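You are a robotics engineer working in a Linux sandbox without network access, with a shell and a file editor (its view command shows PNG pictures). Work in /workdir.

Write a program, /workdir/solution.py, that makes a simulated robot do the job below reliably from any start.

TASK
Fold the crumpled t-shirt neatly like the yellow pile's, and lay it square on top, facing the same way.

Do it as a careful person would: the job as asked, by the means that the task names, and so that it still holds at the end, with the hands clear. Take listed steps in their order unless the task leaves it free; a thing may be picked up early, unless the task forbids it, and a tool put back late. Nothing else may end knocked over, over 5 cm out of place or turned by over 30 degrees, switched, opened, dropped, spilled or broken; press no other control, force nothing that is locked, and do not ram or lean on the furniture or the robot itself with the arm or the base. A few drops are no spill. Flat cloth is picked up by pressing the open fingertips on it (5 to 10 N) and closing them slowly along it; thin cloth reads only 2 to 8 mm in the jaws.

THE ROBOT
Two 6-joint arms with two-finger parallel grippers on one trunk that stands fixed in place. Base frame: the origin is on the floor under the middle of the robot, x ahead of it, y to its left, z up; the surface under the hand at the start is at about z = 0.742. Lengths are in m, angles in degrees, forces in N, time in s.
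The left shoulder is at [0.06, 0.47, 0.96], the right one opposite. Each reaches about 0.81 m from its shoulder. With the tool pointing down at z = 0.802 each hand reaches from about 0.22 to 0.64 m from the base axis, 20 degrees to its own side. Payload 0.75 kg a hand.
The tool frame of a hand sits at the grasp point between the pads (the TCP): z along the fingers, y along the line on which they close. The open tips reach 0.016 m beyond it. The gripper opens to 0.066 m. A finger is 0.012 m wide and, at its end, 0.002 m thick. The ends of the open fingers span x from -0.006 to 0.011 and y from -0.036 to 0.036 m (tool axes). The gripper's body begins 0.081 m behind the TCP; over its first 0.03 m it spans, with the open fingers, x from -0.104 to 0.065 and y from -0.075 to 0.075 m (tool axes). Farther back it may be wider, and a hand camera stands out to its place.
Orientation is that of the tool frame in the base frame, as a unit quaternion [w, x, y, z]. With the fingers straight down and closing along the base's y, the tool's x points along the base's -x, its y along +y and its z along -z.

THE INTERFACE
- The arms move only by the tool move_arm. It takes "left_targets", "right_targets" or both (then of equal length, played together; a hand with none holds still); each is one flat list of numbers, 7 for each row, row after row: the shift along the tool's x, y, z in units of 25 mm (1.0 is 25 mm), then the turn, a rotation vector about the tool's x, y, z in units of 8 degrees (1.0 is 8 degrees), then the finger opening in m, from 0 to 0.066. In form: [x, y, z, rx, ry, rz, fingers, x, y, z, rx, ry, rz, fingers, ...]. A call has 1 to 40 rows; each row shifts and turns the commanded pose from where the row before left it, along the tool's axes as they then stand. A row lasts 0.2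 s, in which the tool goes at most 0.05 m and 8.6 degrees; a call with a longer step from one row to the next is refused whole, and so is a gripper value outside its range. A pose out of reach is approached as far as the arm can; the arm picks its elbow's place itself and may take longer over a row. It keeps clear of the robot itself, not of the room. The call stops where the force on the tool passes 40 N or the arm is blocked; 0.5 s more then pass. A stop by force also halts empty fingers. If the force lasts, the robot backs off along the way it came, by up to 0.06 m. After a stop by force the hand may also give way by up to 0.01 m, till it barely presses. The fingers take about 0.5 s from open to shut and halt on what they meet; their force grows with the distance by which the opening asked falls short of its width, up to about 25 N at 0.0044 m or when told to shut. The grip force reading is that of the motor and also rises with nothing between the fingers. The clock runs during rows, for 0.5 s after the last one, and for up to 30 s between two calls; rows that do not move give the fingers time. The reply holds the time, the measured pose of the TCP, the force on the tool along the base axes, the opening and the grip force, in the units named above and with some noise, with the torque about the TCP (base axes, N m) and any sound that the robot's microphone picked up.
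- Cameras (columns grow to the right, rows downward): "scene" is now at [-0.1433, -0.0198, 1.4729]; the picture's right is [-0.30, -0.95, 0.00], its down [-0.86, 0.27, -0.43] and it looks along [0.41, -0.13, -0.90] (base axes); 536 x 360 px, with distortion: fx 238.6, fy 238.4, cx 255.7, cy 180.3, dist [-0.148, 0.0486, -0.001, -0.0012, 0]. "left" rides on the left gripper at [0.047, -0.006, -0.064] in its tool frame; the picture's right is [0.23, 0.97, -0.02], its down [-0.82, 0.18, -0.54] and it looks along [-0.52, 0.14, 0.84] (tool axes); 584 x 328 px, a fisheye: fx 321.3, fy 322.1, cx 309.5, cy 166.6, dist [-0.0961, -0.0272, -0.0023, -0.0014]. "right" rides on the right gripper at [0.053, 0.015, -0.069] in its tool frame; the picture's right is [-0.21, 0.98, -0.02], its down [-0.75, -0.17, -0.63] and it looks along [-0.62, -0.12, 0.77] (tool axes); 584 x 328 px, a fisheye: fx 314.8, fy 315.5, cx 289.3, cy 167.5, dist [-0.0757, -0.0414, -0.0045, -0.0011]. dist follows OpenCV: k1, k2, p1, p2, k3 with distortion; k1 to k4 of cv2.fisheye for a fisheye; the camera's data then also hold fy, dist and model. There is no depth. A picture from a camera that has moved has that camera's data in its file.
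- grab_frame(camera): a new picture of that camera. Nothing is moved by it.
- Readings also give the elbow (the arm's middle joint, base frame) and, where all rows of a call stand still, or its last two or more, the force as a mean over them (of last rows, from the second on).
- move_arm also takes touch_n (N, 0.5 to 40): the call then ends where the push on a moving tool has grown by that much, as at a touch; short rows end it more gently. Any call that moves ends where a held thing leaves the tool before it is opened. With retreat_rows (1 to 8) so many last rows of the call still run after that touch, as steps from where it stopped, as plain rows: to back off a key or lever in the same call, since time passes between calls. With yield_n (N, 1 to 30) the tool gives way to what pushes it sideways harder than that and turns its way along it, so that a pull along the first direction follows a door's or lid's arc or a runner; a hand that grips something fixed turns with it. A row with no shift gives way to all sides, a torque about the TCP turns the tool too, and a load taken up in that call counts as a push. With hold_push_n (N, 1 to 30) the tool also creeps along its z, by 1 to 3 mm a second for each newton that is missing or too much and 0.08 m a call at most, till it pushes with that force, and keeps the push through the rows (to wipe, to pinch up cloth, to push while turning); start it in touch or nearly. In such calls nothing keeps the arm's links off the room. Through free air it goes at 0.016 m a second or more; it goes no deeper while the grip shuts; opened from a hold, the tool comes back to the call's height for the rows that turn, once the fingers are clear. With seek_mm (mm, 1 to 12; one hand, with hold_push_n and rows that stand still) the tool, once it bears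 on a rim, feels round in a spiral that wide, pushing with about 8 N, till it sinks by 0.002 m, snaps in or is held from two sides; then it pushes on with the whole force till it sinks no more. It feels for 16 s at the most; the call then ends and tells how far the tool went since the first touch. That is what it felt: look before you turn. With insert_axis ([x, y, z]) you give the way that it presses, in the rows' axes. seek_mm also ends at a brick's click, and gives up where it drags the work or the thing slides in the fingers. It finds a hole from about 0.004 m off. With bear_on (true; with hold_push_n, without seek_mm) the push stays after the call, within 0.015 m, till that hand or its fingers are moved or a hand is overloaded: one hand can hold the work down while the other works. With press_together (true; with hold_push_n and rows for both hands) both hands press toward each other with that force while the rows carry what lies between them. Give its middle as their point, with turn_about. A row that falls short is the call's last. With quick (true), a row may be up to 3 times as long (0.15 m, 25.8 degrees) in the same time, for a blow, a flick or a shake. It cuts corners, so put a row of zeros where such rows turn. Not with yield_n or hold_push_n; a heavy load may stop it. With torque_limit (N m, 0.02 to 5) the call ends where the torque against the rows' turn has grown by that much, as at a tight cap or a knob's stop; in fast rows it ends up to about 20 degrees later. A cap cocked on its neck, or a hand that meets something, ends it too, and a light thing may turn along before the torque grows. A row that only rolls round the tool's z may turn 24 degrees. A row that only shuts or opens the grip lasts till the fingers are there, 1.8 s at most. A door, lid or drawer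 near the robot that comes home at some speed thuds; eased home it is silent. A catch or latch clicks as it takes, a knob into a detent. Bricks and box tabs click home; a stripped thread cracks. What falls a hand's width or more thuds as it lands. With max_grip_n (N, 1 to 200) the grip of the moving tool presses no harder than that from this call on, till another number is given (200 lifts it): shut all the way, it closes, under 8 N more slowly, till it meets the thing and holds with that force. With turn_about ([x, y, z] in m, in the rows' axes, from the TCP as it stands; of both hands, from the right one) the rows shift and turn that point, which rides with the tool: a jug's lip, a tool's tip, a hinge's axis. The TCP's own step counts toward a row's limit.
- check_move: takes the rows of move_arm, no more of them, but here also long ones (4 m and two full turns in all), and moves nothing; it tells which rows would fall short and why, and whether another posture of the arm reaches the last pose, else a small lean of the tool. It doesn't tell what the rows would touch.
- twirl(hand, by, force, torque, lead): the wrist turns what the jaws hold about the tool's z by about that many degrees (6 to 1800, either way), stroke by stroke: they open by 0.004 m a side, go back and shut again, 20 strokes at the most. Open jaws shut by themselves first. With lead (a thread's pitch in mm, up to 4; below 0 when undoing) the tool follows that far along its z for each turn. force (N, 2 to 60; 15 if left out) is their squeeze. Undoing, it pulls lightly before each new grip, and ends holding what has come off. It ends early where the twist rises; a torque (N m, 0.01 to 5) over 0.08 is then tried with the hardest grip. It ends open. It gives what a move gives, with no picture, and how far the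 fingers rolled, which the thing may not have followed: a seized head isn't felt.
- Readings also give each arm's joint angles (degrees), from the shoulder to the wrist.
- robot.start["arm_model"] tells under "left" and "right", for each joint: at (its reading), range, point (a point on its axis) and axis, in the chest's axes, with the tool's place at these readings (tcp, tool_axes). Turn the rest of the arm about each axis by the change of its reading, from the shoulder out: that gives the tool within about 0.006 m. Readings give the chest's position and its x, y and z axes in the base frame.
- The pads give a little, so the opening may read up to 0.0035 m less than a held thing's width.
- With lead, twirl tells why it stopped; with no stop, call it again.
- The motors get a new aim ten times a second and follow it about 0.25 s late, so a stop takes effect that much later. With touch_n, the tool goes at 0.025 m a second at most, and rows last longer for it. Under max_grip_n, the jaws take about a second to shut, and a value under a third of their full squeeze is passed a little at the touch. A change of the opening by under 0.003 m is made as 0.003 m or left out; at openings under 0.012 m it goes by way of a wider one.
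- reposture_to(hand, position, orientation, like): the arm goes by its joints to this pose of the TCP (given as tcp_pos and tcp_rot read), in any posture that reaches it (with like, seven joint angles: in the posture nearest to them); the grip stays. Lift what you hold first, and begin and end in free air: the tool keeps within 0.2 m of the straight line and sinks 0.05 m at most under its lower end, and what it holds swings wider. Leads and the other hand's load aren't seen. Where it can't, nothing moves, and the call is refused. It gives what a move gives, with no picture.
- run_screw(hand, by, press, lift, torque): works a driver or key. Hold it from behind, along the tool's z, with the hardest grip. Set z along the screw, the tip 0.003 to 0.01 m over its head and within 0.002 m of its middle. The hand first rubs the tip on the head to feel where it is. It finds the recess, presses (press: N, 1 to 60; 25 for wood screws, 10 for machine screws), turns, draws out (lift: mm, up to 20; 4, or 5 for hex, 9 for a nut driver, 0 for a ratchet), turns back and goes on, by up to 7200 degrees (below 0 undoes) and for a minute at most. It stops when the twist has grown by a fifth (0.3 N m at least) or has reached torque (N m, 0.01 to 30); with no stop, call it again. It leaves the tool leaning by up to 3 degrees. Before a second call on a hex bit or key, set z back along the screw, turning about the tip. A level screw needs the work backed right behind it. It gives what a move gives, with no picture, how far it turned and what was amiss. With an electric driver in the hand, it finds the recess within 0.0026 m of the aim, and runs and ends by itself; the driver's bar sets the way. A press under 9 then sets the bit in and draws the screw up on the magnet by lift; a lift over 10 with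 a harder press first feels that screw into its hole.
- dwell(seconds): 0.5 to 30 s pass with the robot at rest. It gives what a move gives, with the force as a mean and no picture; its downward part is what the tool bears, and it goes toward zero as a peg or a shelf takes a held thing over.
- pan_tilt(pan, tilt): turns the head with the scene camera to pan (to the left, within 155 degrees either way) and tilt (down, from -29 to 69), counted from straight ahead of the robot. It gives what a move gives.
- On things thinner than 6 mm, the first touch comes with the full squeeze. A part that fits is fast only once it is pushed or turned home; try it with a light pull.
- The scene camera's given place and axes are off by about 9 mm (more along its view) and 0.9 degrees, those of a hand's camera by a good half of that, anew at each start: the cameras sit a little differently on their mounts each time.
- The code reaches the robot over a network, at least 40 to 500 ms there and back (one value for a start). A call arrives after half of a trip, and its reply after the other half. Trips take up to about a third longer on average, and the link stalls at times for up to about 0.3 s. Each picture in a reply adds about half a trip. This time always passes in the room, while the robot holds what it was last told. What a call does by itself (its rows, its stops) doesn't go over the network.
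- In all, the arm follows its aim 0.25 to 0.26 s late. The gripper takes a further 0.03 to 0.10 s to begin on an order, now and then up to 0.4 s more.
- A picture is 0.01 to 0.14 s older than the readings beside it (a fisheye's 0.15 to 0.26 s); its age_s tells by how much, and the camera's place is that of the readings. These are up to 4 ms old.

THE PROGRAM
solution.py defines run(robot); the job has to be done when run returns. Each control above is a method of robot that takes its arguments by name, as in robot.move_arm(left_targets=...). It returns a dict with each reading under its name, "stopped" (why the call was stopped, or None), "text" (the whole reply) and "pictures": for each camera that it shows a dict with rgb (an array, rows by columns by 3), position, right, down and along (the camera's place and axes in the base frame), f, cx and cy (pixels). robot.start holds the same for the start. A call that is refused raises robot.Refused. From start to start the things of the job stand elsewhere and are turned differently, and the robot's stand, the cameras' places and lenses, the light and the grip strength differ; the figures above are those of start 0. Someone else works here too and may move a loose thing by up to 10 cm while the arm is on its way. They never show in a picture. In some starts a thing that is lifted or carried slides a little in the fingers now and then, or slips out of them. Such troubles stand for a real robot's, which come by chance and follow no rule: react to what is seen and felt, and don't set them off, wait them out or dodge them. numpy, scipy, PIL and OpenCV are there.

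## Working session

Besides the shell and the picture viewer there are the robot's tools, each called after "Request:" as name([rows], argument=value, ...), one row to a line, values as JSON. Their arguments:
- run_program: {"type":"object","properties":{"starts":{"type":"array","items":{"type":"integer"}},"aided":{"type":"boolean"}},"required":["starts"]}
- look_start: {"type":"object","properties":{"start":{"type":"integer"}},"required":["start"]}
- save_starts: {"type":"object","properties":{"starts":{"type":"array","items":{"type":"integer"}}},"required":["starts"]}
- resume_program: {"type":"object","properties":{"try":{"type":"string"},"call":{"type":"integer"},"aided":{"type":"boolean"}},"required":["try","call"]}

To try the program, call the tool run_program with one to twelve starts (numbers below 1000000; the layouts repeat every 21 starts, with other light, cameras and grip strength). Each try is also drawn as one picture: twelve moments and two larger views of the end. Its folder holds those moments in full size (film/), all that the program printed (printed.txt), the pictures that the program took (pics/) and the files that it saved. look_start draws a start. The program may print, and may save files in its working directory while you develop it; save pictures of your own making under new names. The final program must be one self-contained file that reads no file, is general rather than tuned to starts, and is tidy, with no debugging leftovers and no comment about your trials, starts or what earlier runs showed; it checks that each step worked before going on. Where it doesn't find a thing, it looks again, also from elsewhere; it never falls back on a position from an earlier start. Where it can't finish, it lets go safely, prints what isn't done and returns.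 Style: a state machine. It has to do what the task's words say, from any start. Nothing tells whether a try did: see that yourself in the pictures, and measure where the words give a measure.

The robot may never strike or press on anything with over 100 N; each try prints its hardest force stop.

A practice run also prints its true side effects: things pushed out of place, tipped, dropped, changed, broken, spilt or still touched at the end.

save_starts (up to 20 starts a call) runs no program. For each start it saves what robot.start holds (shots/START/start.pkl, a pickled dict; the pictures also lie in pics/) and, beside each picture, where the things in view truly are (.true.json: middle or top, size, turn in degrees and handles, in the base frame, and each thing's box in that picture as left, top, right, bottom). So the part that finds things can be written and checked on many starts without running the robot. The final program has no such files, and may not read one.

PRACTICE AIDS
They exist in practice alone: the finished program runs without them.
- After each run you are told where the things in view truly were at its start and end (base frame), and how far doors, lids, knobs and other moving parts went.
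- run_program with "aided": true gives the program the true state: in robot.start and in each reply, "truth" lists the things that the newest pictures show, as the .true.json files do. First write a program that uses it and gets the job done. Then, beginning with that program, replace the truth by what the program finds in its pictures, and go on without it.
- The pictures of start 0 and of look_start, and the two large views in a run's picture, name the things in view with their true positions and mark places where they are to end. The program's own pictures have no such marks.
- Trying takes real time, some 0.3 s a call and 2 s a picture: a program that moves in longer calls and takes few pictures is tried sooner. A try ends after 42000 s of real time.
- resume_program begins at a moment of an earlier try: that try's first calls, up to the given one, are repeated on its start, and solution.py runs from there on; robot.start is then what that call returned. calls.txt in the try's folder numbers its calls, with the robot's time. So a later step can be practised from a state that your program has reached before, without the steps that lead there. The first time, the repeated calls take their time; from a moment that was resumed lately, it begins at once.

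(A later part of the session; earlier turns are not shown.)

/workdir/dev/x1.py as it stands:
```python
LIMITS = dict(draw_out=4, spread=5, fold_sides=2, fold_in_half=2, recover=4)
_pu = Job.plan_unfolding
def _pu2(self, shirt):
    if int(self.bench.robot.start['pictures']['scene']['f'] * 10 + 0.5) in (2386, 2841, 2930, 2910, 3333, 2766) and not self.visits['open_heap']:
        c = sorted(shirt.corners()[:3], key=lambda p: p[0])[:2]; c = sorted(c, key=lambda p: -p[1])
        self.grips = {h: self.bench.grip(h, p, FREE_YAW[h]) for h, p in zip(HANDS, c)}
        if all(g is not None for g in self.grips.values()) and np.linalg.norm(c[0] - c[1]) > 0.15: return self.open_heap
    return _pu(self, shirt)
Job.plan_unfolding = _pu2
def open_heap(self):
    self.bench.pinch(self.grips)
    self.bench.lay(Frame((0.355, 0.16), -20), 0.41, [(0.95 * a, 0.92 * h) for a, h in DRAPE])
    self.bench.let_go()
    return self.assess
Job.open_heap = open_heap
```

View /workdir/m1.png

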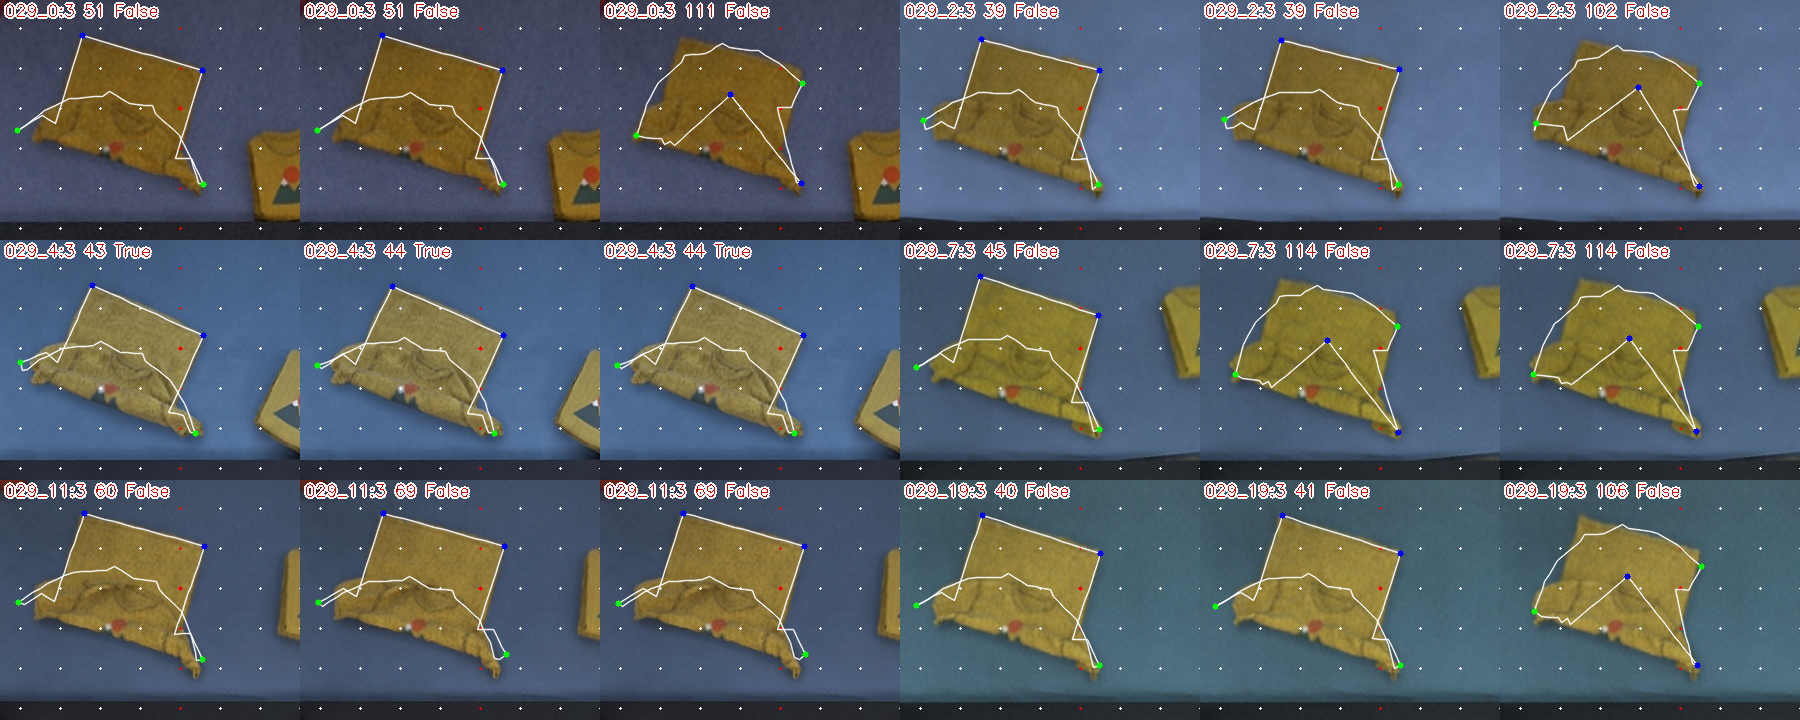

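```bash
cd /workdir && wc -l src/*.py dev/x1.py && cat src/00_head.py src/10_arms.py
```

```text
   61 src/00_head.py
  169 src/10_arms.py
   72 src/20_camera.py
  344 src/30_cloth.py
  180 src/40_bench.py
  241 src/50_job.py
   15 dev/x1.py
 1082 total
"""Spread out a crumpled t-shirt, fold it and lay it square on the pile of folded ones."""
import collections
import functools

import cv2
import numpy as np
from scipy import ndimage
from scipy.optimize import least_squares
from scipy.spatial.transform import Rotation

LEFT, RIGHT = HANDS = ("left", "right")
OTHER = {LEFT: RIGHT, RIGHT: LEFT}
UP = np.array([0.0, 0.0, 1.0])


class Setback(Exception):
    """A step did not work: the job goes on from a fresh look at the table."""


class Failure(Exception):
    """The job can't be finished."""


def unit(v):
    return np.asarray(v, float) / (np.linalg.norm(v) + 1e-12)


def heading(v):
    return float(np.degrees(np.arctan2(v[1], v[0])))


def direction(angle):
    return np.array([np.cos(np.radians(angle)), np.sin(np.radians(angle))])


def turn2(angle):
    c, s = direction(angle)
    return np.array([[c, -s], [s, c]])


def wrap(angle, period=360.0):
    return (angle + period / 2) % period - period / 2


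def at(xy, z):
    return np.array([xy[0], xy[1], z], float)


class Frame:
    """A place on the table with a heading. Its own coordinates are: ahead, to the left."""

    def __init__(self, centre, facing):
        self.centre, self.facing = np.asarray(centre, float), float(facing)

    def place(self, points):
        return self.centre + np.asarray(points) @ turn2(self.facing).T

    def local(self, points):
        return (np.asarray(points) - self.centre) @ turn2(self.facing)


# ---------------------------------------------------------------- arms

SHOULDER = {LEFT: np.array([0.06, 0.47, 0.96]), RIGHT: np.array([0.06, -0.47, 0.96])}
UPPER_ARM, FOREARM, WRIST_TO_TCP, TIP = 0.3058, 0.30, 0.20, 0.016
LOWEST_UPPER_ARM = np.radians(11)
TIP_IN_TOOL = np.array([0.002, 0.0, TIP])
STAND_EDGE = 0.245      # the fingertips stay ahead of this x when low, clear of the robot's stand
MAX_PITCH = 44          # leaning farther, the hand's body would touch the table
SHUT, WIDE = 0.0, 0.066


def waypoint(xy, z, yaw, pitch, opening, roll=0.0):
    """A place of the fingertips. Yaw heads square to the closing line; they lean that way by pitch, to its left by roll."""
    return np.array([xy[0], xy[1], z, yaw, pitch, opening, roll], float)


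def changed(point, xy=None, z=None, yaw=None, pitch=None, opening=None, roll=None):
    old = (point[:2], *point[2:])
    return waypoint(*(o if n is None else n for o, n in zip(old, (xy, z, yaw, pitch, opening, roll))))


def bearing(hand, xy):
    return heading(np.asarray(xy[:2]) - SHOULDER[hand][:2])


def leaning(toward, angles):
    axis = at(direction(toward - 90), 0)
    return Rotation.from_rotvec(np.multiply.outer(np.radians(angles), axis)).as_matrix()


def tool_axes(yaw, pitch):
    c, s = direction(yaw)
    return leaning(yaw, pitch) @ np.array([[-c, -s, 0], [-s, c, 0], [0, 0, -1]])


def spare_reach(hand, tip, rot):
    wrist = tip - (WRIST_TO_TCP + TIP) * rot[..., 2] - SHOULDER[hand]
    out, up = np.hypot(wrist[..., 0], wrist[..., 1]), wrist[..., 2]
    rise = np.maximum(np.arctan2(up, out), LOWEST_UPPER_ARM)
    beyond_elbow = np.hypot(out - UPPER_ARM * np.cos(rise), up - UPPER_ARM * np.sin(rise))
    return FOREARM - beyond_elbow - 0.014


def tool_pose(hand, point):
    """TCP place and axes for a waypoint; the hand leans outward as far as its reach calls for."""
    tip, (yaw, pitch, _, roll) = point[:3], point[3:]
    rot = leaning(yaw + 90, roll) @ tool_axes(yaw, pitch)
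    if spare_reach(hand, tip, rot) < 0:
        out, angles = bearing(hand, tip), np.arange(0.0, 130.0, 2.0)
        spare = spare_reach(hand, tip, leaning(out, angles) @ rot)
        best = int(spare.argmax()) + 1
        rot = leaning(out, np.interp(0, np.maximum.accumulate(spare[:best]), angles[:best])) @ rot
        tip = tip + at(1.3 * min(spare.max(), 0) * direction(out), 0)
    return tip - rot @ TIP_IN_TOOL, rot


def stance(hand, tip, yaw=None, pitch=0.0):
    """The yaw and pitch nearest to those wished that set both fingertips down at a place, or None."""
    out = bearing(hand, tip)
    wish = out if yaw is None else yaw
    if tip[0] < STAND_EDGE:
        return None
    options = []
    pitches = np.arange(-MAX_PITCH, MAX_PITCH + 1.0, 2.0)
    for y in wish + np.arange(-90.0, 91.0, 5.0):
        fits = pitches[spare_reach(hand, tip, tool_axes(y, pitches)) >= 0]
        if len(fits) and abs(y - out) < 160:
            p = fits[np.abs(fits - pitch).argmin()]
            options.append(((y - wish) ** 2 + 3 * (p - pitch) ** 2, y, p))
    return min(options)[1:] if options else None


class Arms:
    """Moves the hands along waypoints given in the base frame."""

    def __init__(self, robot):
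        self.robot, self.reading = robot, robot.start
        self.offset = {hand: np.zeros(2) for hand in HANDS}
        self.sent = {hand: self.read_pose(hand) for hand in HANDS}
        self.goal = {}
        for hand in HANDS:
            tip = self.tip(hand)
            self.goal[hand] = waypoint(tip, tip[2], heading(self.sent[hand][1][:, 1]) - 90, 0, min(self.width(hand), WIDE))

    def read_pose(self, hand):
        w, x, y, z = self.reading[hand + "_tcp_rot"]
        return np.array(self.reading[hand + "_tcp_pos"]), Rotation.from_quat([x, y, z, w]).as_matrix()

    def tip(self, hand):
        pos, rot = self.read_pose(hand)
        return pos + rot @ TIP_IN_TOOL + at(self.offset[hand], 0)

    def width(self, hand):
        return self.reading[hand + "_gripper_width"]

    def force(self, hand):
        return np.array(self.reading[hand + "_ft_force"])

    def holds(self, hand):
        return self.goal[hand][5] == SHUT and 0.0007 < self.width(hand) < 0.03

    def move(self, paths, speed=0.22, smooth=False, **options):
        """Plays the hands' paths together. Returns whether they were followed to the end."""
        spin = 22.0 if options.get("quick") else 7.5
        paths = {hand: np.array([self.goal[hand], *path]) for hand, path in paths.items()}
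        count = len(next(iter(paths.values())))
        pieces = [slice(0, count)] if smooth else [slice(i, i + 2) for i in range(count - 1)]
        steps = []
        for piece in pieces:
            steps += self.sampled({hand: path[piece] for hand, path in paths.items()}, 0.2 * speed, spin)
        return self.play(steps, **options)

    @staticmethod
    def sampled(paths, stride, spin):
        """One waypoint a row for each hand, evenly paced."""
        def along(path, t):
            i = min(int(t), len(path) - 2)
            return changed(path[i] + (t - i) * (path[i + 1] - path[i]), opening=path[i + 1][5])

        last = len(next(iter(paths.values()))) - 1
        fine = np.linspace(0, last, max(4 * last, 24) + 1)
        cost = np.full(len(fine) - 1, 1e-6)
        for hand, path in paths.items():
            places, axes = zip(*(tool_pose(hand, along(path, t)) for t in fine))
            rots = Rotation.from_matrix(np.array(axes))
            cost = np.maximum(cost, np.linalg.norm(np.diff(places, axis=0), axis=1) / stride)
            cost = np.maximum(cost, np.degrees((rots[:-1].inv() * rots[1:]).magnitude()) / spin)
        total = np.r_[0, np.cumsum(cost)]
        times = np.interp(np.linspace(0, total[-1], int(np.ceil(total[-1])) + 1)[1:], total, fine)
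        return [{hand: along(path, t) for hand, path in paths.items()} for t in times]

    def play(self, steps, **options):
        """Sends one row for each step, or more where a step is too long for one."""
        scale = 3 if options.get("quick") else 1
        hands = list(steps[0])
        rows = {hand: [] for hand in hands}
        for step in steps:
            moves = {}
            for hand in hands:
                pos, rot = tool_pose(hand, step[hand])
                moves[hand] = (pos - at(self.offset[hand], 0) - self.sent[hand][0],
                               Rotation.from_matrix(self.sent[hand][1].T @ rot).as_rotvec(degrees=True))
            parts = int(max(max(np.linalg.norm(s) / 0.049, np.linalg.norm(t) / 8.4) for s, t in moves.values()) / scale) + 1
            for hand, (shift, turn) in moves.items():
                for _ in range(parts):
                    pos, rot = self.sent[hand]
                    rows[hand].append([*(rot.T @ shift / parts / 0.025), *(turn / parts / 8), step[hand][5]])
                    self.sent[hand] = pos + shift / parts, rot @ Rotation.from_rotvec(turn / parts, degrees=True).as_matrix()
                self.goal[hand] = step[hand]
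        for first in range(0, len(rows[hands[0]]), 40):
            targets = {hand + "_targets": np.ravel(rows[hand][first:first + 40]).tolist() for hand in hands}
            try:
                self.reading = self.robot.move_arm(**targets, **options)
            except self.robot.Refused as refusal:
                self.resume_from_readings(hands)
                raise Setback(f"a move was refused ({refusal})") from None
            astray = [hand for hand in hands if self.reading["stopped"] or f"{hand} hand out of reach" in self.reading["text"]]
            if astray:
                self.resume_from_readings(hands)
                return False
        return True

    def resume_from_readings(self, hands):
        for hand in hands:
            self.sent[hand] = self.read_pose(hand)
            tip = self.tip(hand)
            self.goal[hand] = changed(self.goal[hand], xy=tip, z=tip[2])
```

```bash
cd /workdir && cat src/20_camera.py src/30_cloth.py
```

```text
# ---------------------------------------------------------------- camera

def project(cam, points):
    """Pixels of base-frame points in the scene camera."""
    q = (np.asarray(points, float) - cam["position"]) @ np.array([cam["right"], cam["down"], cam["along"]]).T
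    k1, k2, p1, p2, k3 = cam["dist"]
    a, b = q[..., 0] / q[..., 2], q[..., 1] / q[..., 2]
    r2 = a * a + b * b
    s = 1 + r2 * (k1 + r2 * (k2 + r2 * k3))
    x = a * s + 2 * p1 * a * b + p2 * (r2 + 2 * a * a)
    y = b * s + p1 * (r2 + 2 * b * b) + 2 * p2 * a * b
    return np.stack([cam["f"] * x + cam["cx"], cam["fy"] * y + cam["cy"]], -1)


def nudged(cam, turn, shift):
    rot = Rotation.from_rotvec(turn).as_matrix()
    return {**cam, "position": cam["position"] + shift, **{k: rot @ cam[k] for k in ("right", "down", "along")}}


def find_fingers(cam, empty_rgb, pos, rot, width):
    """How many pixels the open fingertips lie from where the readings put them, or None."""
    zoom, half, search = 4, 60, 24
    corner = np.round(project(cam, pos)).astype(int) - half
    centre = tuple(float(v) for v in corner + half - 0.5)
    now, before = (cv2.getRectSubPix(np.ascontiguousarray(rgb), (2 * half, 2 * half), centre).astype(np.float32)
                   for rgb in (cam["rgb"], empty_rgb))
    darker = now.sum(2) < 0.7 * before.sum(2)
    if darker.sum() < 100:
        return None
    span = before - 0.9 * np.median(now[darker], 0)
    cover = np.clip((((before - now) * span).sum(2) / ((span * span).sum(2) + 50) - 0.15) / 0.75, 0, 1)
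    cover = cv2.resize(cover.astype(np.float32), None, fx=zoom, fy=zoom)

    def draw(canvas, points):
        uv = (project(cam, pos + points @ rot.T) - corner + 0.5) * zoom - 0.5
        cv2.fillConvexPoly(canvas, cv2.convexHull(np.round(uv * 16).astype(np.int32)), 1, cv2.LINE_8, 4)

    def section(xs, thickness, z, side):
        return np.array([[x, side * (width / 2 + t), z] for x in xs for t in (0, thickness)])

    shape, weight = np.zeros((2,) + cover.shape, np.uint8)
    for side in (1, -1):
        tip, root = section((0.0, 0.005), 0.002, TIP, side), section((-0.014, 0.014), 0.02, -0.03, side)
        draw(shape, np.vstack([tip, root, root - 0.05 * UP]))
        draw(weight, np.vstack([tip, 0.4 * tip + 0.6 * root]))
    weight = cv2.dilate(weight, disc(14))
    x, y, w, h = cv2.boundingRect(weight)
    shape = cv2.GaussianBlur(shape.astype(np.float32), (0, 0), 0.6 * zoom)[y:y + h, x:x + w]
    weight = weight[y:y + h, x:x + w].astype(np.float32)
    x0, y0 = max(x - search * zoom, 0), max(y - search * zoom, 0)
    window = cover[y0:y + h + search * zoom, x0:x + w + search * zoom]
    misfit, _, best, _ = cv2.minMaxLoc(cv2.matchTemplate(window, shape, cv2.TM_SQDIFF, mask=weight))
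    return (np.array(best) + [x0 - x, y0 - y]) / zoom if misfit / weight.sum() < 0.11 else None


def fit_camera(cam, sightings):
    """The camera's true pose and each arm's offset, from sightings (hand, fingertips as read, pixel)."""
    def model(x):
        return nudged(cam, x[:3] * np.radians(0.9), x[3:6] * 0.009), {LEFT: x[6:8] * 0.005, RIGHT: x[8:] * 0.005}

    def misses(x):
        true_cam, offset = model(x)
        return np.array([project(true_cam, tip + at(offset[hand], 0)) - uv for hand, tip, uv in sightings])

    x = least_squares(lambda x: np.r_[misses(x).ravel() / 0.5, x], np.zeros(10), loss="soft_l1", f_scale=2).x
    return *model(x), float(np.median(np.linalg.norm(misses(x), axis=1)))


def disc(radius):
    return cv2.getStructuringElement(cv2.MORPH_ELLIPSE, (2 * radius + 1, 2 * radius + 1))


# ---------------------------------------------------------------- the table from above

CELL = 0.0025
GRID = np.stack(np.meshgrid(np.arange(0.12, 1.0, CELL), np.arange(-0.82, 0.72, CELL), indexing="ij"), -1)


def cells_to_xy(cells):
    """Base-frame places of OpenCV (column, row) points of a top view."""
    return GRID[0, 0] + np.reshape(cells, (-1, 2))[:, ::-1] * CELL


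def filled(polygon):
    cells = np.round((np.asarray(polygon) - GRID[0, 0])[:, ::-1] / CELL).astype(np.int32)
    return cv2.fillPoly(np.zeros(GRID.shape[:2], np.uint8), [cells], 1) > 0


def grown(mask, cells):
    change = cv2.dilate if cells > 0 else cv2.erode
    return change(mask.astype(np.uint8), disc(abs(cells))) > 0


def blobs(mask, least_area):
    """Connected parts, the largest first."""
    labels, count = ndimage.label(mask)
    sizes = np.bincount(labels.ravel(), minlength=count + 1)[1:] * CELL ** 2
    return [labels == i + 1 for i in np.argsort(-sizes) if sizes[i] >= least_area]


def outline_of(mask):
    contours, _ = cv2.findContours(mask.astype(np.uint8), cv2.RETR_EXTERNAL, cv2.CHAIN_APPROX_NONE)
    return cells_to_xy(max(contours, key=len))


def hull_of(points):
    return cv2.convexHull(np.asarray(points, np.float32))[:, 0].astype(float)


def area_of(mask):
    return mask.sum() * CELL ** 2


class TopView:
    """A scene picture redrawn on a level plane, sorted by colour."""

    def __init__(self, cam, z):
        self.cam, self.z = cam, z
        uv = project(cam, np.dstack([GRID, np.full(GRID.shape[:2], z)])).astype(np.float32)
        self.rgb = cv2.GaussianBlur(cv2.remap(cam["rgb"].astype(np.float32), uv[..., 0], uv[..., 1], cv2.INTER_LINEAR), (0, 0), 0.7)
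        r, g, b = np.moveaxis(self.rgb / (self.rgb.sum(2, keepdims=True) + 15), 2, 0)
        mats = blobs(grown(grown((b - r > 0.06) & (self.rgb[..., 2] > 0.7 * np.percentile(self.rgb[..., 2], 60)), -2), 2), 0.03)
        if not mats:
            raise Setback("the table is not in view")
        mat = np.any(mats, axis=0)
        self.table = filled(hull_of(GRID[mat]))
        warm = (r - b > 0.09) & (g - b > 0.055) & grown(self.table, 4)
        if not warm.any():
            raise Setback("no shirt is in view")
        self.red = (r > 1.35 * np.median(r[warm] / g[warm]) * g) & (r - b > 0.09)
        self.yellow = warm & ~self.red
        dim = self.rgb[..., 0] < 0.72 * np.median(self.rgb[warm][:, 0])
        self.dark = dim & ~warm & ~self.red & (b - g < np.median((b - g)[mat]) - 0.035)

    def cloth(self, leave_out=None):
        """Pieces of yellow cloth with their prints, the largest first."""
        yellow = self.yellow if leave_out is None else self.yellow & ~leave_out
        pieces = []
        for blob in blobs(grown(grown(yellow, -2), 2), 0.006):
            inside = filled(hull_of(outline_of(blob)))
            printed = grown(grown((self.red | self.dark) & inside, -2), 3) & inside
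            piece = ndimage.binary_fill_holes(blob | printed | (yellow & grown(blob, 2)))
            pieces.append(blobs(piece, 0)[0])
        return pieces

    def prints(self, cloth):
        """The chest prints on some cloth, each as a frame at its sun, facing the collar, and the mask of its hills."""
        found = []
        for blob in blobs(self.red & cloth, 0.0003):
            sun = np.array(cv2.minEnclosingCircle(GRID[blob].astype(np.float32))[0])
            hills = blobs(self.dark & grown(cloth, -3) & (np.linalg.norm(GRID - sun, axis=2) < 0.1), 0.0012)
            if hills:
                found.append((Frame(sun, heading(sun - GRID[hills[0]].mean(0))), hills[0]))
        return found

    def seen_at(self, points, z):
        """Where points of height z appear in this view."""
        eye = self.cam["position"]
        return eye[:2] + (np.asarray(points) - eye[:2]) * (eye[2] - self.z) / (eye[2] - z)


# ---------------------------------------------------------------- the pile

# A folded shirt's top in its own frame (toward the collar, to its left), up to scale.
FOLDED_SIZE = np.array([0.231, 0.191])
FOLDED_HALF = [(0.087, 0.0), (0.101, 0.052), (0.091, 0.064), (0.083, 0.089), (-0.105, 0.089), (-0.115, 0.075)]
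FOLDED_OUTLINE = np.array(FOLDED_HALF + [(u, -v) for u, v in FOLDED_HALF[:0:-1]])
PRINT_SUN = np.array([-0.009, 0.0])
PRINT_HILLS = np.array([(-0.074, 0.056), (-0.029, 0.028), (-0.029, 0.014), (-0.048, -0.003), (-0.027, -0.02), (-0.074, -0.059)])


def resampled(polygon, spacing):
    closed = np.vstack([polygon, polygon[:1]])
    return np.vstack([np.linspace(a, b, int(np.linalg.norm(b - a) / spacing) + 1, endpoint=False)
                      for a, b in zip(closed, closed[1:])])


def depth_map(mask):
    """A function that tells how far inside the mask points lie (negative: outside)."""
    inner, outer = (cv2.distanceTransform(m.astype(np.uint8), cv2.DIST_L2, 5) for m in (mask, ~mask))
    depth = np.where(mask, inner - 0.5, 0.5 - outer).astype(float) * CELL
    return lambda points: ndimage.map_coordinates(depth, ((np.atleast_2d(points) - GRID[0, 0]) / CELL).T, order=1, mode="nearest")


class Box(Frame):
    """A rectangle on the table; its size is length, width."""

    def __init__(self, centre, facing, size):
        super().__init__(centre, facing)
        self.size = np.asarray(size, float)
        self.corners = self.place(self.size / 2 * [(1, 1), (-1, 1), (-1, -1), (1, -1)])

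    def cover(self, view, low, high):
        """The part of a view taken up by this rectangle between two heights."""
        return filled(hull_of(np.vstack([view.seen_at(self.corners, low), view.seen_at(self.corners, high)])))


def find_piles(view):
    """The folded shirts whose print and outline show in a view of their tops' plane, the clearest first."""
    pieces = view.cloth()
    if not pieces:
        return []
    cloth = np.any(pieces, axis=0)
    in_cloth = depth_map(cloth)
    rim, ridge = resampled(FOLDED_OUTLINE, 0.01), resampled(PRINT_HILLS, 0.008)
    outward = np.array([unit(v) for v in np.roll(rim, -1, 0) - np.roll(rim, 1, 0)]) @ turn2(-90).T
    found = []
    for sun, hills in view.prints(cloth):
        in_hills = depth_map(hills)
        skyline = outward @ turn2(sun.facing).T @ unit(sun.centre - view.cam["position"][:2]) > 0.15

        def misses(x):
            top, scale = Frame(x[:2], np.degrees(x[2])), x[3]
            depth = in_cloth(top.place(scale * rim))
            return np.r_[np.where(skyline, depth, np.minimum(depth, 0)), in_hills(top.place(scale * ridge)),
                         4 * (top.place(scale * PRINT_SUN) - sun.centre)]

        fit = least_squares(misses, [*sun.centre, np.radians(sun.facing), 1.0], loss="cauchy", f_scale=0.003, x_scale=[1, 1, 10, 10])
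        misfit = np.minimum(np.abs(fit.fun), 0.01).mean()
        if misfit < 0.003 and 0.85 < fit.x[3] < 1.15:
            found.append((misfit, Box(fit.x[:2], np.degrees(fit.x[2]), fit.x[3] * FOLDED_SIZE)))
    return [pile for _, pile in sorted(found, key=lambda f: f[0])]


# ---------------------------------------------------------------- the loose shirt

# A flat t-shirt in its own frame (from the hem to the collar, to its side), up to scale and shear.
SHIRT_LENGTH = 0.41
HEM, ARMPIT, CUFF, SHOULDER_SEAM = (0.0, 0.145), (0.215, 0.145), (0.255, 0.225), (0.365, 0.135)
SHIRT_HALF = [HEM, ARMPIT, (0.205, 0.18), CUFF, (0.32, 0.18), SHOULDER_SEAM, (0.395, 0.065), (SHIRT_LENGTH, 0.052)]
SHIRT_OUTLINE = resampled(np.array(SHIRT_HALF + [(0.398, 0.0)] + [(u, -v) for u, v in SHIRT_HALF[::-1]]), 0.025)
SHIRT_MIDDLE, SHIRT_SUN, SHIRT_AREA = np.array([0.205, 0.0]), np.array([0.299, 0.0]), 0.128
RAYS = np.array([direction(a) for a in np.arange(0, 360, 4)])


def radii(starts, ends):
    """How far each ray from the origin goes until it has crossed the last of these segments."""
    edge = ends - starts
    cross = np.outer(RAYS[:, 0], edge[:, 1]) - np.outer(RAYS[:, 1], edge[:, 0]) + 1e-12
    reach = (starts[:, 0] * edge[:, 1] - starts[:, 1] * edge[:, 0]) / cross
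    share = (np.outer(RAYS[:, 1], starts[:, 0]) - np.outer(RAYS[:, 0], starts[:, 1])) / cross
    return np.where((share >= -1e-6) & (share <= 1 + 1e-6), reach, 0).max(1)


def past_crease(points, crease):
    return (np.asarray(points) - SHIRT_MIDDLE) @ direction(np.degrees(crease[0])) - crease[1]


def creased(points, crease):
    """Shirt points about its middle, with all that lies past a crease (angle, distance) turned over."""
    over = np.maximum(past_crease(points, crease), 0)
    return np.asarray(points) - SHIRT_MIDDLE - 2 * np.multiply.outer(over, direction(np.degrees(crease[0])))


def creased_edges(crease):
    """The segments that bound a shirt with one crease."""
    past = past_crease(SHIRT_OUTLINE, crease)
    cuts = np.flatnonzero(past * np.roll(past, -1) < 0)
    share = (past[cuts] / (past[cuts] - np.roll(past, -1)[cuts]))[:, None]
    on_crease = SHIRT_OUTLINE[cuts] * (1 - share) + np.roll(SHIRT_OUTLINE, -1, 0)[cuts] * share
    loop, chord = creased(np.insert(SHIRT_OUTLINE, cuts + 1, on_crease, axis=0), crease), on_crease - SHIRT_MIDDLE
    return np.vstack([loop, chord]), np.vstack([np.roll(loop, -1, 0), np.roll(chord, -1, 0)])


def profile_centre(starts, ends):
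    centre = starts.mean(0)
    for _ in range(3):
        r = radii(starts - centre, ends - centre)
        centre = centre + 2 / 3 * (r ** 3) @ RAYS / (r ** 2).sum()
    return centre


@functools.cache
def crease_library():
    creases = [(0.0, 1.0)] + [(a, d) for a in np.radians(np.arange(0, 360, 10)) for d in np.arange(0.008, 0.21, 0.016)]
    library = []
    for crease in creases:
        starts, ends = creased_edges(crease)
        centre = profile_centre(starts, ends)
        library.append((crease, centre, radii(starts - centre, ends - centre)))
    return library


class Lie:
    """One reading of how the shirt lies: its place, turn, stretch and shear, and one crease."""

    def __init__(self, x):
        self.x, self.crease, self.cost = x, x[6:8], 0.0
        self.axes = turn2(np.degrees(x[2])) @ np.array([[1 + x[3], x[5]], [x[5], 1 + x[4]]])

    def place(self, points):
        return self.x[:2] + creased(points, self.crease) @ self.axes.T

    def clearance(self, point):
        """How far a point of the shirt lies from the layer across the crease (negative: overlapped)."""
        twin = np.asarray(point) - 2 * past_crease(point, self.crease) * direction(np.degrees(self.crease[0]))
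        return -cv2.pointPolygonTest(SHIRT_OUTLINE.astype(np.float32), tuple(float(v) for v in twin), True)


def read_lies(outline, sun):
    """Readings of the shirt's outline (and of its print's sun, if seen), the best first."""
    rim, library = outline[::3], crease_library()
    centre = profile_centre(rim, np.roll(rim, -1, 0))
    seen = radii(rim - centre, np.roll(rim, -1, 0) - centre)
    profiles = np.array([profile for _, _, profile in library])
    suns = np.array([creased(SHIRT_SUN, crease) - middle for crease, middle, _ in library])
    shrink = np.clip(seen.mean() / profiles.mean(1), 0.92, 1.02)[:, None]
    step = 360 / len(RAYS)
    rough = np.array([np.abs(np.roll(seen, -k) - shrink * profiles).mean(1) for k in range(len(RAYS))])
    if sun is not None:
        rough += 0.08 * np.array([np.linalg.norm(centre + suns @ turn2(k * step).T - sun, axis=1) for k in range(len(RAYS))])

    def misses(x):
        lie = Lie(x)
        starts, ends = (x[:2] - centre + p @ lie.axes.T for p in creased_edges(lie.crease))
        print_miss = np.zeros(2) if sun is None else (lie.place(SHIRT_SUN) - sun) / 0.008
        return np.r_[(radii(starts, ends) - seen) / 0.006, np.tile(print_miss, 3), np.tile((x[3:6] + [0.01, 0.02, 0]) / 0.045, 4)]

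    def guess(turn, entry):
        crease, middle, _ = library[entry]
        return Lie(np.array([*(centre - turn2(turn * step) @ middle), np.radians(turn * step), -0.02, -0.02, 0, *crease]))

    marks = np.array([HEM, CUFF, np.multiply(HEM, [1, -1]), np.multiply(CUFF, [1, -1])])
    guesses = [guess(int(rough[:, 0].argmin()), 0)]
    for index in np.argsort(rough, axis=None)[:600]:
        new = guess(*np.unravel_index(index, rough.shape))
        if len(guesses) < 14 and all(np.abs(new.place(marks) - old.place(marks)).max() > 0.07 for old in guesses):
            guesses.append(new)
    lies = []
    for first in guesses:
        fit = least_squares(misses, first.x, loss="soft_l1", x_scale=[1, 1, 5, 5, 5, 5, 8, 1], max_nfev=20, ftol=1e-3)
        lies.append(Lie(fit.x))
        lies[-1].cost = fit.cost
    return sorted(lies, key=lambda lie: lie.cost)


class Shirt:
    """The loose shirt as a top view shows it."""

    def __init__(self, view, mask):
        self.mask, self.outline, self.area, self.depth = mask, outline_of(mask), area_of(mask), depth_map(mask)
        self.sun = next((sun for sun, _ in view.prints(mask)), None)

    def just_inside(self, point, inset=0.018):
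        cloth = GRID[self.mask]
        return point + inset * unit(cloth[np.linalg.norm(cloth - point, axis=1) < 0.05].mean(0) - point)

    def far_end(self, origin):
        return self.just_inside(self.outline[np.linalg.norm(self.outline - origin, axis=1).argmax()])

    def corners(self):
        """Places just inside the outline's corners, the sharpest first."""
        share = cv2.filter2D(self.mask.astype(np.float32), -1, disc(12) / disc(12).sum())
        bluntness = share[tuple(np.round((self.outline - GRID[0, 0]) / CELL).astype(int).T)]
        tips = []
        for point in self.outline[np.argsort(bluntness)]:
            if len(tips) < 5 and all(np.linalg.norm(point - tip) > 0.07 for tip in tips):
                tips.append(point)
        return [self.just_inside(tip) for tip in tips]

    def sides(self):
        """For each side whose shoulder lies free: a place on that shoulder and one on the hem below it, or None.

        First comes the side that brings the print up when the shirt is laid out from it.
        """
        if self.area < 0.48 * SHIRT_AREA:
            return []
        lie = read_lies(self.outline, self.sun and self.sun.centre)[0]
        if lie.cost > (220 if self.area > 0.86 * SHIRT_AREA else 140):
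            return []
        inner, sides = outline_of(grown(self.mask, -6)), []
        for side in ([1, 1], [1, -1])[::1 if self.sun else -1]:
            shoulder, hem = np.multiply(SHOULDER_SEAM, side), np.multiply(HEM, side)
            overlapped = lie.clearance(shoulder) < (-0.03 if self.area > 0.86 * SHIRT_AREA else 0.02)
            if overlapped or abs(self.depth(lie.place(shoulder))[0]) > 0.03:
                continue
            top, bottom = inner[np.linalg.norm(inner - lie.place(shoulder), axis=1).argmin()], None
            if lie.clearance(hem) > -0.035 and abs(self.depth(lie.place(hem))[0]) < 0.035:
                near = self.outline[np.linalg.norm(self.outline - lie.place(hem), axis=1) < 0.07]
                outward = lie.place(hem) - lie.place(hem + np.multiply([0.004, -0.004], side))
                bottom = self.just_inside(near[(near @ outward).argmax()], 0.02)
            sides.append((top, bottom))
        return sides

    def fold_line(self, half_width):
        """The shoulder and hem ends of the crease right of the middle, if the shirt lies flat with its print up."""
        if self.sun is None or self.area < 0.8 * SHIRT_AREA:
            return None
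        u, v = self.sun.local(self.outline).T
        flank = (-0.26 < u) & (u < -0.12) & (v < -0.06)
        if flank.sum() < 30:
            return None
        line = np.polyfit(u[flank], v[flank], 1)
        body = Frame(self.sun.centre, self.sun.facing + np.degrees(np.arctan(line[0])))
        u_cloth, v_cloth = body.local(GRID[self.mask]).T
        crease = u_cloth[np.abs(v_cloth + half_width) < CELL]
        if np.std(v[flank] - np.polyval(line, u[flank])) > 0.004 or abs(line[1] + HEM[1]) > 0.03 or not len(crease):
            return None
        hem_width = np.ptp(v_cloth[u_cloth < crease.min() + 0.05])
        sleeve_out = v_cloth[u_cloth > -0.12].min() < line[1] - 0.04
        if abs(crease.min() + SHIRT_SUN[0]) > 0.03 or not 0.06 < crease.max() < 0.12 or hem_width < 1.86 * HEM[1] or not sleeve_out:
            return None
        return body.place([(crease.max() - 0.016, -half_width), (crease.min() + 0.016, -half_width)])

    def box(self):
        """The rectangle round a folded shirt, facing its collar, or None if its print doesn't show."""
        if self.sun is None:
            return None
        rim = resampled(hull_of(self.outline), 0.004)
        chords = (np.roll(rim, -8, 0) - rim) @ [1, 1j]
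        square = np.degrees(np.angle((chords ** 4 / np.abs(chords) ** 2).sum())) / 4
        axes = Frame(self.sun.centre, self.sun.facing + wrap(square - self.sun.facing, 90))
        low, high = np.percentile(axes.local(self.outline), [2, 98], axis=0)
        return Box(axes.place((low + high) / 2), wrap(axes.facing), high - low)
```

```bash
cd /workdir && cat src/40_bench.py
```

```text
# ---------------------------------------------------------------- looking, touching, pinching

ROUGH_TABLE_Z = 0.742
PARKED = {LEFT: waypoint((0.27, 0.52), 1.04, 0, 0, WIDE), RIGHT: waypoint((0.27, -0.60), 1.06, 0, 0, WIDE)}
SIGHTING_PLACES = [{LEFT: (0.30, 0.38), RIGHT: (0.32, -0.48)}, {LEFT: (0.55, 0.33), RIGHT: (0.30, -0.22)},
                   {LEFT: (0.42, 0.30), RIGHT: (0.35, -0.03)}, {LEFT: (0.45, 0.10), RIGHT: (0.52, -0.25)},
                   {LEFT: (0.29, 0.10), RIGHT: (0.58, -0.48)}]
BRISK = {"speed": 0.4, "quick": True}


class Bench:
    """The robot at the table: what it has measured there and its basic handling of cloth."""

    def __init__(self, robot):
        self.robot, self.arms = robot, Arms(robot)
        self.cam = self.pile = None
        self.table_z, self.pile_height = ROUGH_TABLE_Z, 0.04

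    def picture(self):
        picture = self.robot.grab_frame(camera="scene")["pictures"]["scene"]
        return {**(self.cam or picture), "rgb": picture["rgb"]}

    def over(self, xy, height, yaw, pitch=0.0, opening=SHUT, roll=0.0):
        return waypoint(xy, self.table_z + height, yaw, pitch, opening, roll)

    def grip(self, hand, xy, yaw=None, pitch=0.0, opening=0.035):
        """The open fingertips set on the table at a place, or None if the hand can't do that."""
        pose = stance(hand, at(xy, self.table_z), yaw, pitch)
        return pose and self.over(xy, 0, *pose, opening)

    def go(self, paths, **options):
        if not self.arms.move(paths, **options):
            raise Setback(f"a move fell short ({self.arms.reading['stopped'] or 'out of reach'})")

    def carry(self, paths, speed=0.15):
        self.go(paths, speed=speed, smooth=True)
        if not all(self.arms.holds(hand) for hand in paths):
            raise Setback("the cloth slipped out of the fingers")

    def park(self):
        """Takes the open hands out of the camera's way."""
        goal = self.arms.goal
        away = [hand for hand in HANDS if goal[hand][5] != SHUT and np.linalg.norm(goal[hand][:3] - PARKED[hand][:3]) > 0.01]
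        if away:
            self.go({hand: [changed(goal[hand], z=max(goal[hand][2], self.table_z + 0.14)),
                            changed(PARKED[hand], opening=goal[hand][5])] for hand in away}, **BRISK)

    def look(self, thickness=0.006):
        """Finds the pile anew, where it shows. Returns the shirt that lies beside it, or None."""
        self.park()
        cam, top = self.picture(), self.table_z + self.pile_height
        piles = find_piles(TopView(cam, top))
        if self.pile:
            piles = [pile for pile in piles if np.linalg.norm(pile.centre - self.pile.centre) < 0.13] + [self.pile]
        if not piles:
            raise Setback("the pile is not in view")
        self.pile, view = piles[0], TopView(cam, self.table_z + thickness)
        pieces = view.cloth(leave_out=grown(self.pile.cover(view, self.table_z, top), 2))
        return Shirt(view, pieces[0]) if pieces else None

    def calibrate(self):
        """Shows the fingertips to the scene camera at several places to find its true pose."""
        self.cam = None
        self.arms.offset = {hand: np.zeros(2) for hand in HANDS}
        self.park()
        empty, sightings = self.picture(), []
        for places in SIGHTING_PLACES:
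            self.go({hand: [self.over(xy, 0.115, 0, 0, WIDE)] for hand, xy in places.items()})
            cam = self.picture()
            for hand in HANDS:
                pos, rot = self.arms.read_pose(hand)
                shift = find_fingers(cam, empty["rgb"], pos, rot, self.arms.width(hand))
                if shift is not None:
                    sightings.append((hand, self.arms.tip(hand), project(cam, self.arms.tip(hand)) + shift))
        if min(sum(s[0] == hand for s in sightings) for hand in HANDS) < 3:
            raise Setback("the fingertips were not seen")
        cam, offset, misfit = fit_camera(empty, sightings)
        if misfit > 2:
            raise Setback("the fingertips' sightings don't agree")
        self.cam, self.arms.offset = cam, offset

    def touch(self, hand, xy, highest, lowest):
        """The height of what lies at a place, by two touches that agree."""
        pose = stance(hand, at(xy, self.table_z + lowest))
        if pose is None:
            raise Setback("a place to touch is out of reach")
        self.go({hand: [self.over(xy, highest + 0.06, *pose, 0.03), self.over(xy, highest, *pose, 0.03)]})
        heights = [np.inf]
        for _ in range(8):
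            if self.arms.move({hand: [self.over(xy, lowest, *pose, 0.03)]}, touch_n=4):
                break
            heights.append(self.arms.tip(hand)[2])
            if abs(heights[-1] - heights[-2]) < 0.0015:
                return heights[-1]
        raise Setback("nothing was felt where a surface should be")

    def pinch(self, grips):
        """Presses the open fingertips on the cloth at a waypoint for each hand, and shuts them along it."""
        arms = self.arms

        def above(hand, lift, correction=(0, 0)):
            grip = grips[hand]
            lower_tip = grip[5] / 2 * abs(tool_pose(hand, grip)[1][2, 1])
            return changed(grip, xy=grip[:2] + correction, z=grip[2] + lower_tip + lift)

        self.go({hand: [above(hand, 0.10)] for hand in grips}, **BRISK)
        self.go({hand: [above(hand, 0.03)] for hand in grips})
        lag = {hand: above(hand, 0.03)[:3] - arms.tip(hand) for hand in grips}
        skid = {hand: 0.003 * direction(bearing(hand, grips[hand])) for hand in grips}
        self.go({hand: [above(hand, 0.003 + lag[hand][2], lag[hand][:2] - skid[hand])] for hand in grips}, speed=0.08)
        still = {hand: arms.goal[hand] for hand in grips}
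        shut = {hand: changed(still[hand], opening=SHUT) for hand in grips}
        arms.play([still, still, still, shut, shut, shut], hold_push_n=6)
        arms.resume_from_readings(list(grips))
        if not all(arms.holds(hand) for hand in grips):
            raise Setback("a pinch came up empty")

    def lay(self, end, span, *legs, tilt=0.0):
        """Lifts cloth that both hands hold and lays it down.

        The hands stay a span apart across the frame `end`; each leg gives distances ahead of it with heights.
        In the air, the fingers lean toward each other by tilt.
        """
        grips = dict(self.arms.goal)
        swing = wrap(end.facing + 90 - heading(grips[LEFT] - grips[RIGHT]))

        def point(hand, ahead, height):
            side = 1 if hand == LEFT else -1
            pitch = grips[hand][4] - side * tilt * min(height / 0.14, 1) if tilt else 0.0
            return self.over(end.place([ahead, side * span / 2]), height, grips[hand][3] + swing, pitch)

        self.carry({hand: [changed(grip, z=grip[2] + 0.04), point(hand, *legs[0][0])] for hand, grip in grips.items()}, speed=0.18)
        for leg in legs:
            self.carry({hand: [point(hand, *place) for place in leg] for hand in HANDS})

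    def shove(self, hand, places, facings):
        """Presses the spread fingertips on a folded shirt and slides it, turning with them, through these places."""
        pitches = np.arange(0.0, MAX_PITCH + 1)
        z = self.table_z + 0.012

        def least_pitch(xy, yaw):
            spare = spare_reach(hand, at(xy, z), tool_axes(yaw, pitches))
            return pitches[(spare >= 0).argmax()] if spare.max() >= 0 else MAX_PITCH - 1000 * spare.max()

        def strain(turn):
            return max(least_pitch(xy, facing + turn) for xy, facing in zip(places, facings)) + 0.1 * abs(turn)

        turn = min(np.arange(-90.0, 91.0, 5.0), key=strain)
        path = [waypoint(xy, z, facing + turn, min(least_pitch(xy, facing + turn), MAX_PITCH), WIDE)
                for xy, facing in zip(places, facings)]
        self.go({hand: [changed(path[0], z=z + 0.09)]}, **BRISK)
        self.go({hand: [path[0]]}, speed=0.12)
        steps = [{hand: path[0]}] * 2 + self.arms.sampled({hand: np.array(path)}, 0.02, 7.5)
        self.arms.play(steps, hold_push_n=3)
        self.arms.resume_from_readings([hand])
        self.withdraw([hand])

    def withdraw(self, hands, opening=None):
        """Draws hands back along their fingers."""
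        goal = self.arms.goal
        clear = {hand: goal[hand][:3] - 0.07 * tool_pose(hand, goal[hand])[1][:, 2] for hand in hands}
        self.go({hand: [changed(goal[hand], opening=opening),
                        changed(goal[hand], xy=clear[hand], z=clear[hand][2], opening=opening)] for hand in hands})

    def let_go(self, opening=0.04):
        shut = [hand for hand in HANDS if self.arms.goal[hand][5] == SHUT]
        if shut:
            self.withdraw(shut, opening)

    def set_down(self):
        """Lowers cloth that hangs from the hands onto the free part of the table, and lets go."""
        goal = self.arms.goal
        high = [hand for hand in HANDS if goal[hand][5] == SHUT and goal[hand][2] > self.table_z + 0.16]
        if any(self.arms.holds(hand) for hand in high):
            middle = np.mean([goal[hand][:2] for hand in high], axis=0)
            shift = np.clip(middle, (0.42, 0.08), (0.48, 0.15)) - middle
            self.arms.move({hand: [changed(goal[hand], xy=goal[hand][:2] + shift, z=self.table_z + 0.08)] for hand in high})
        self.let_go()
```

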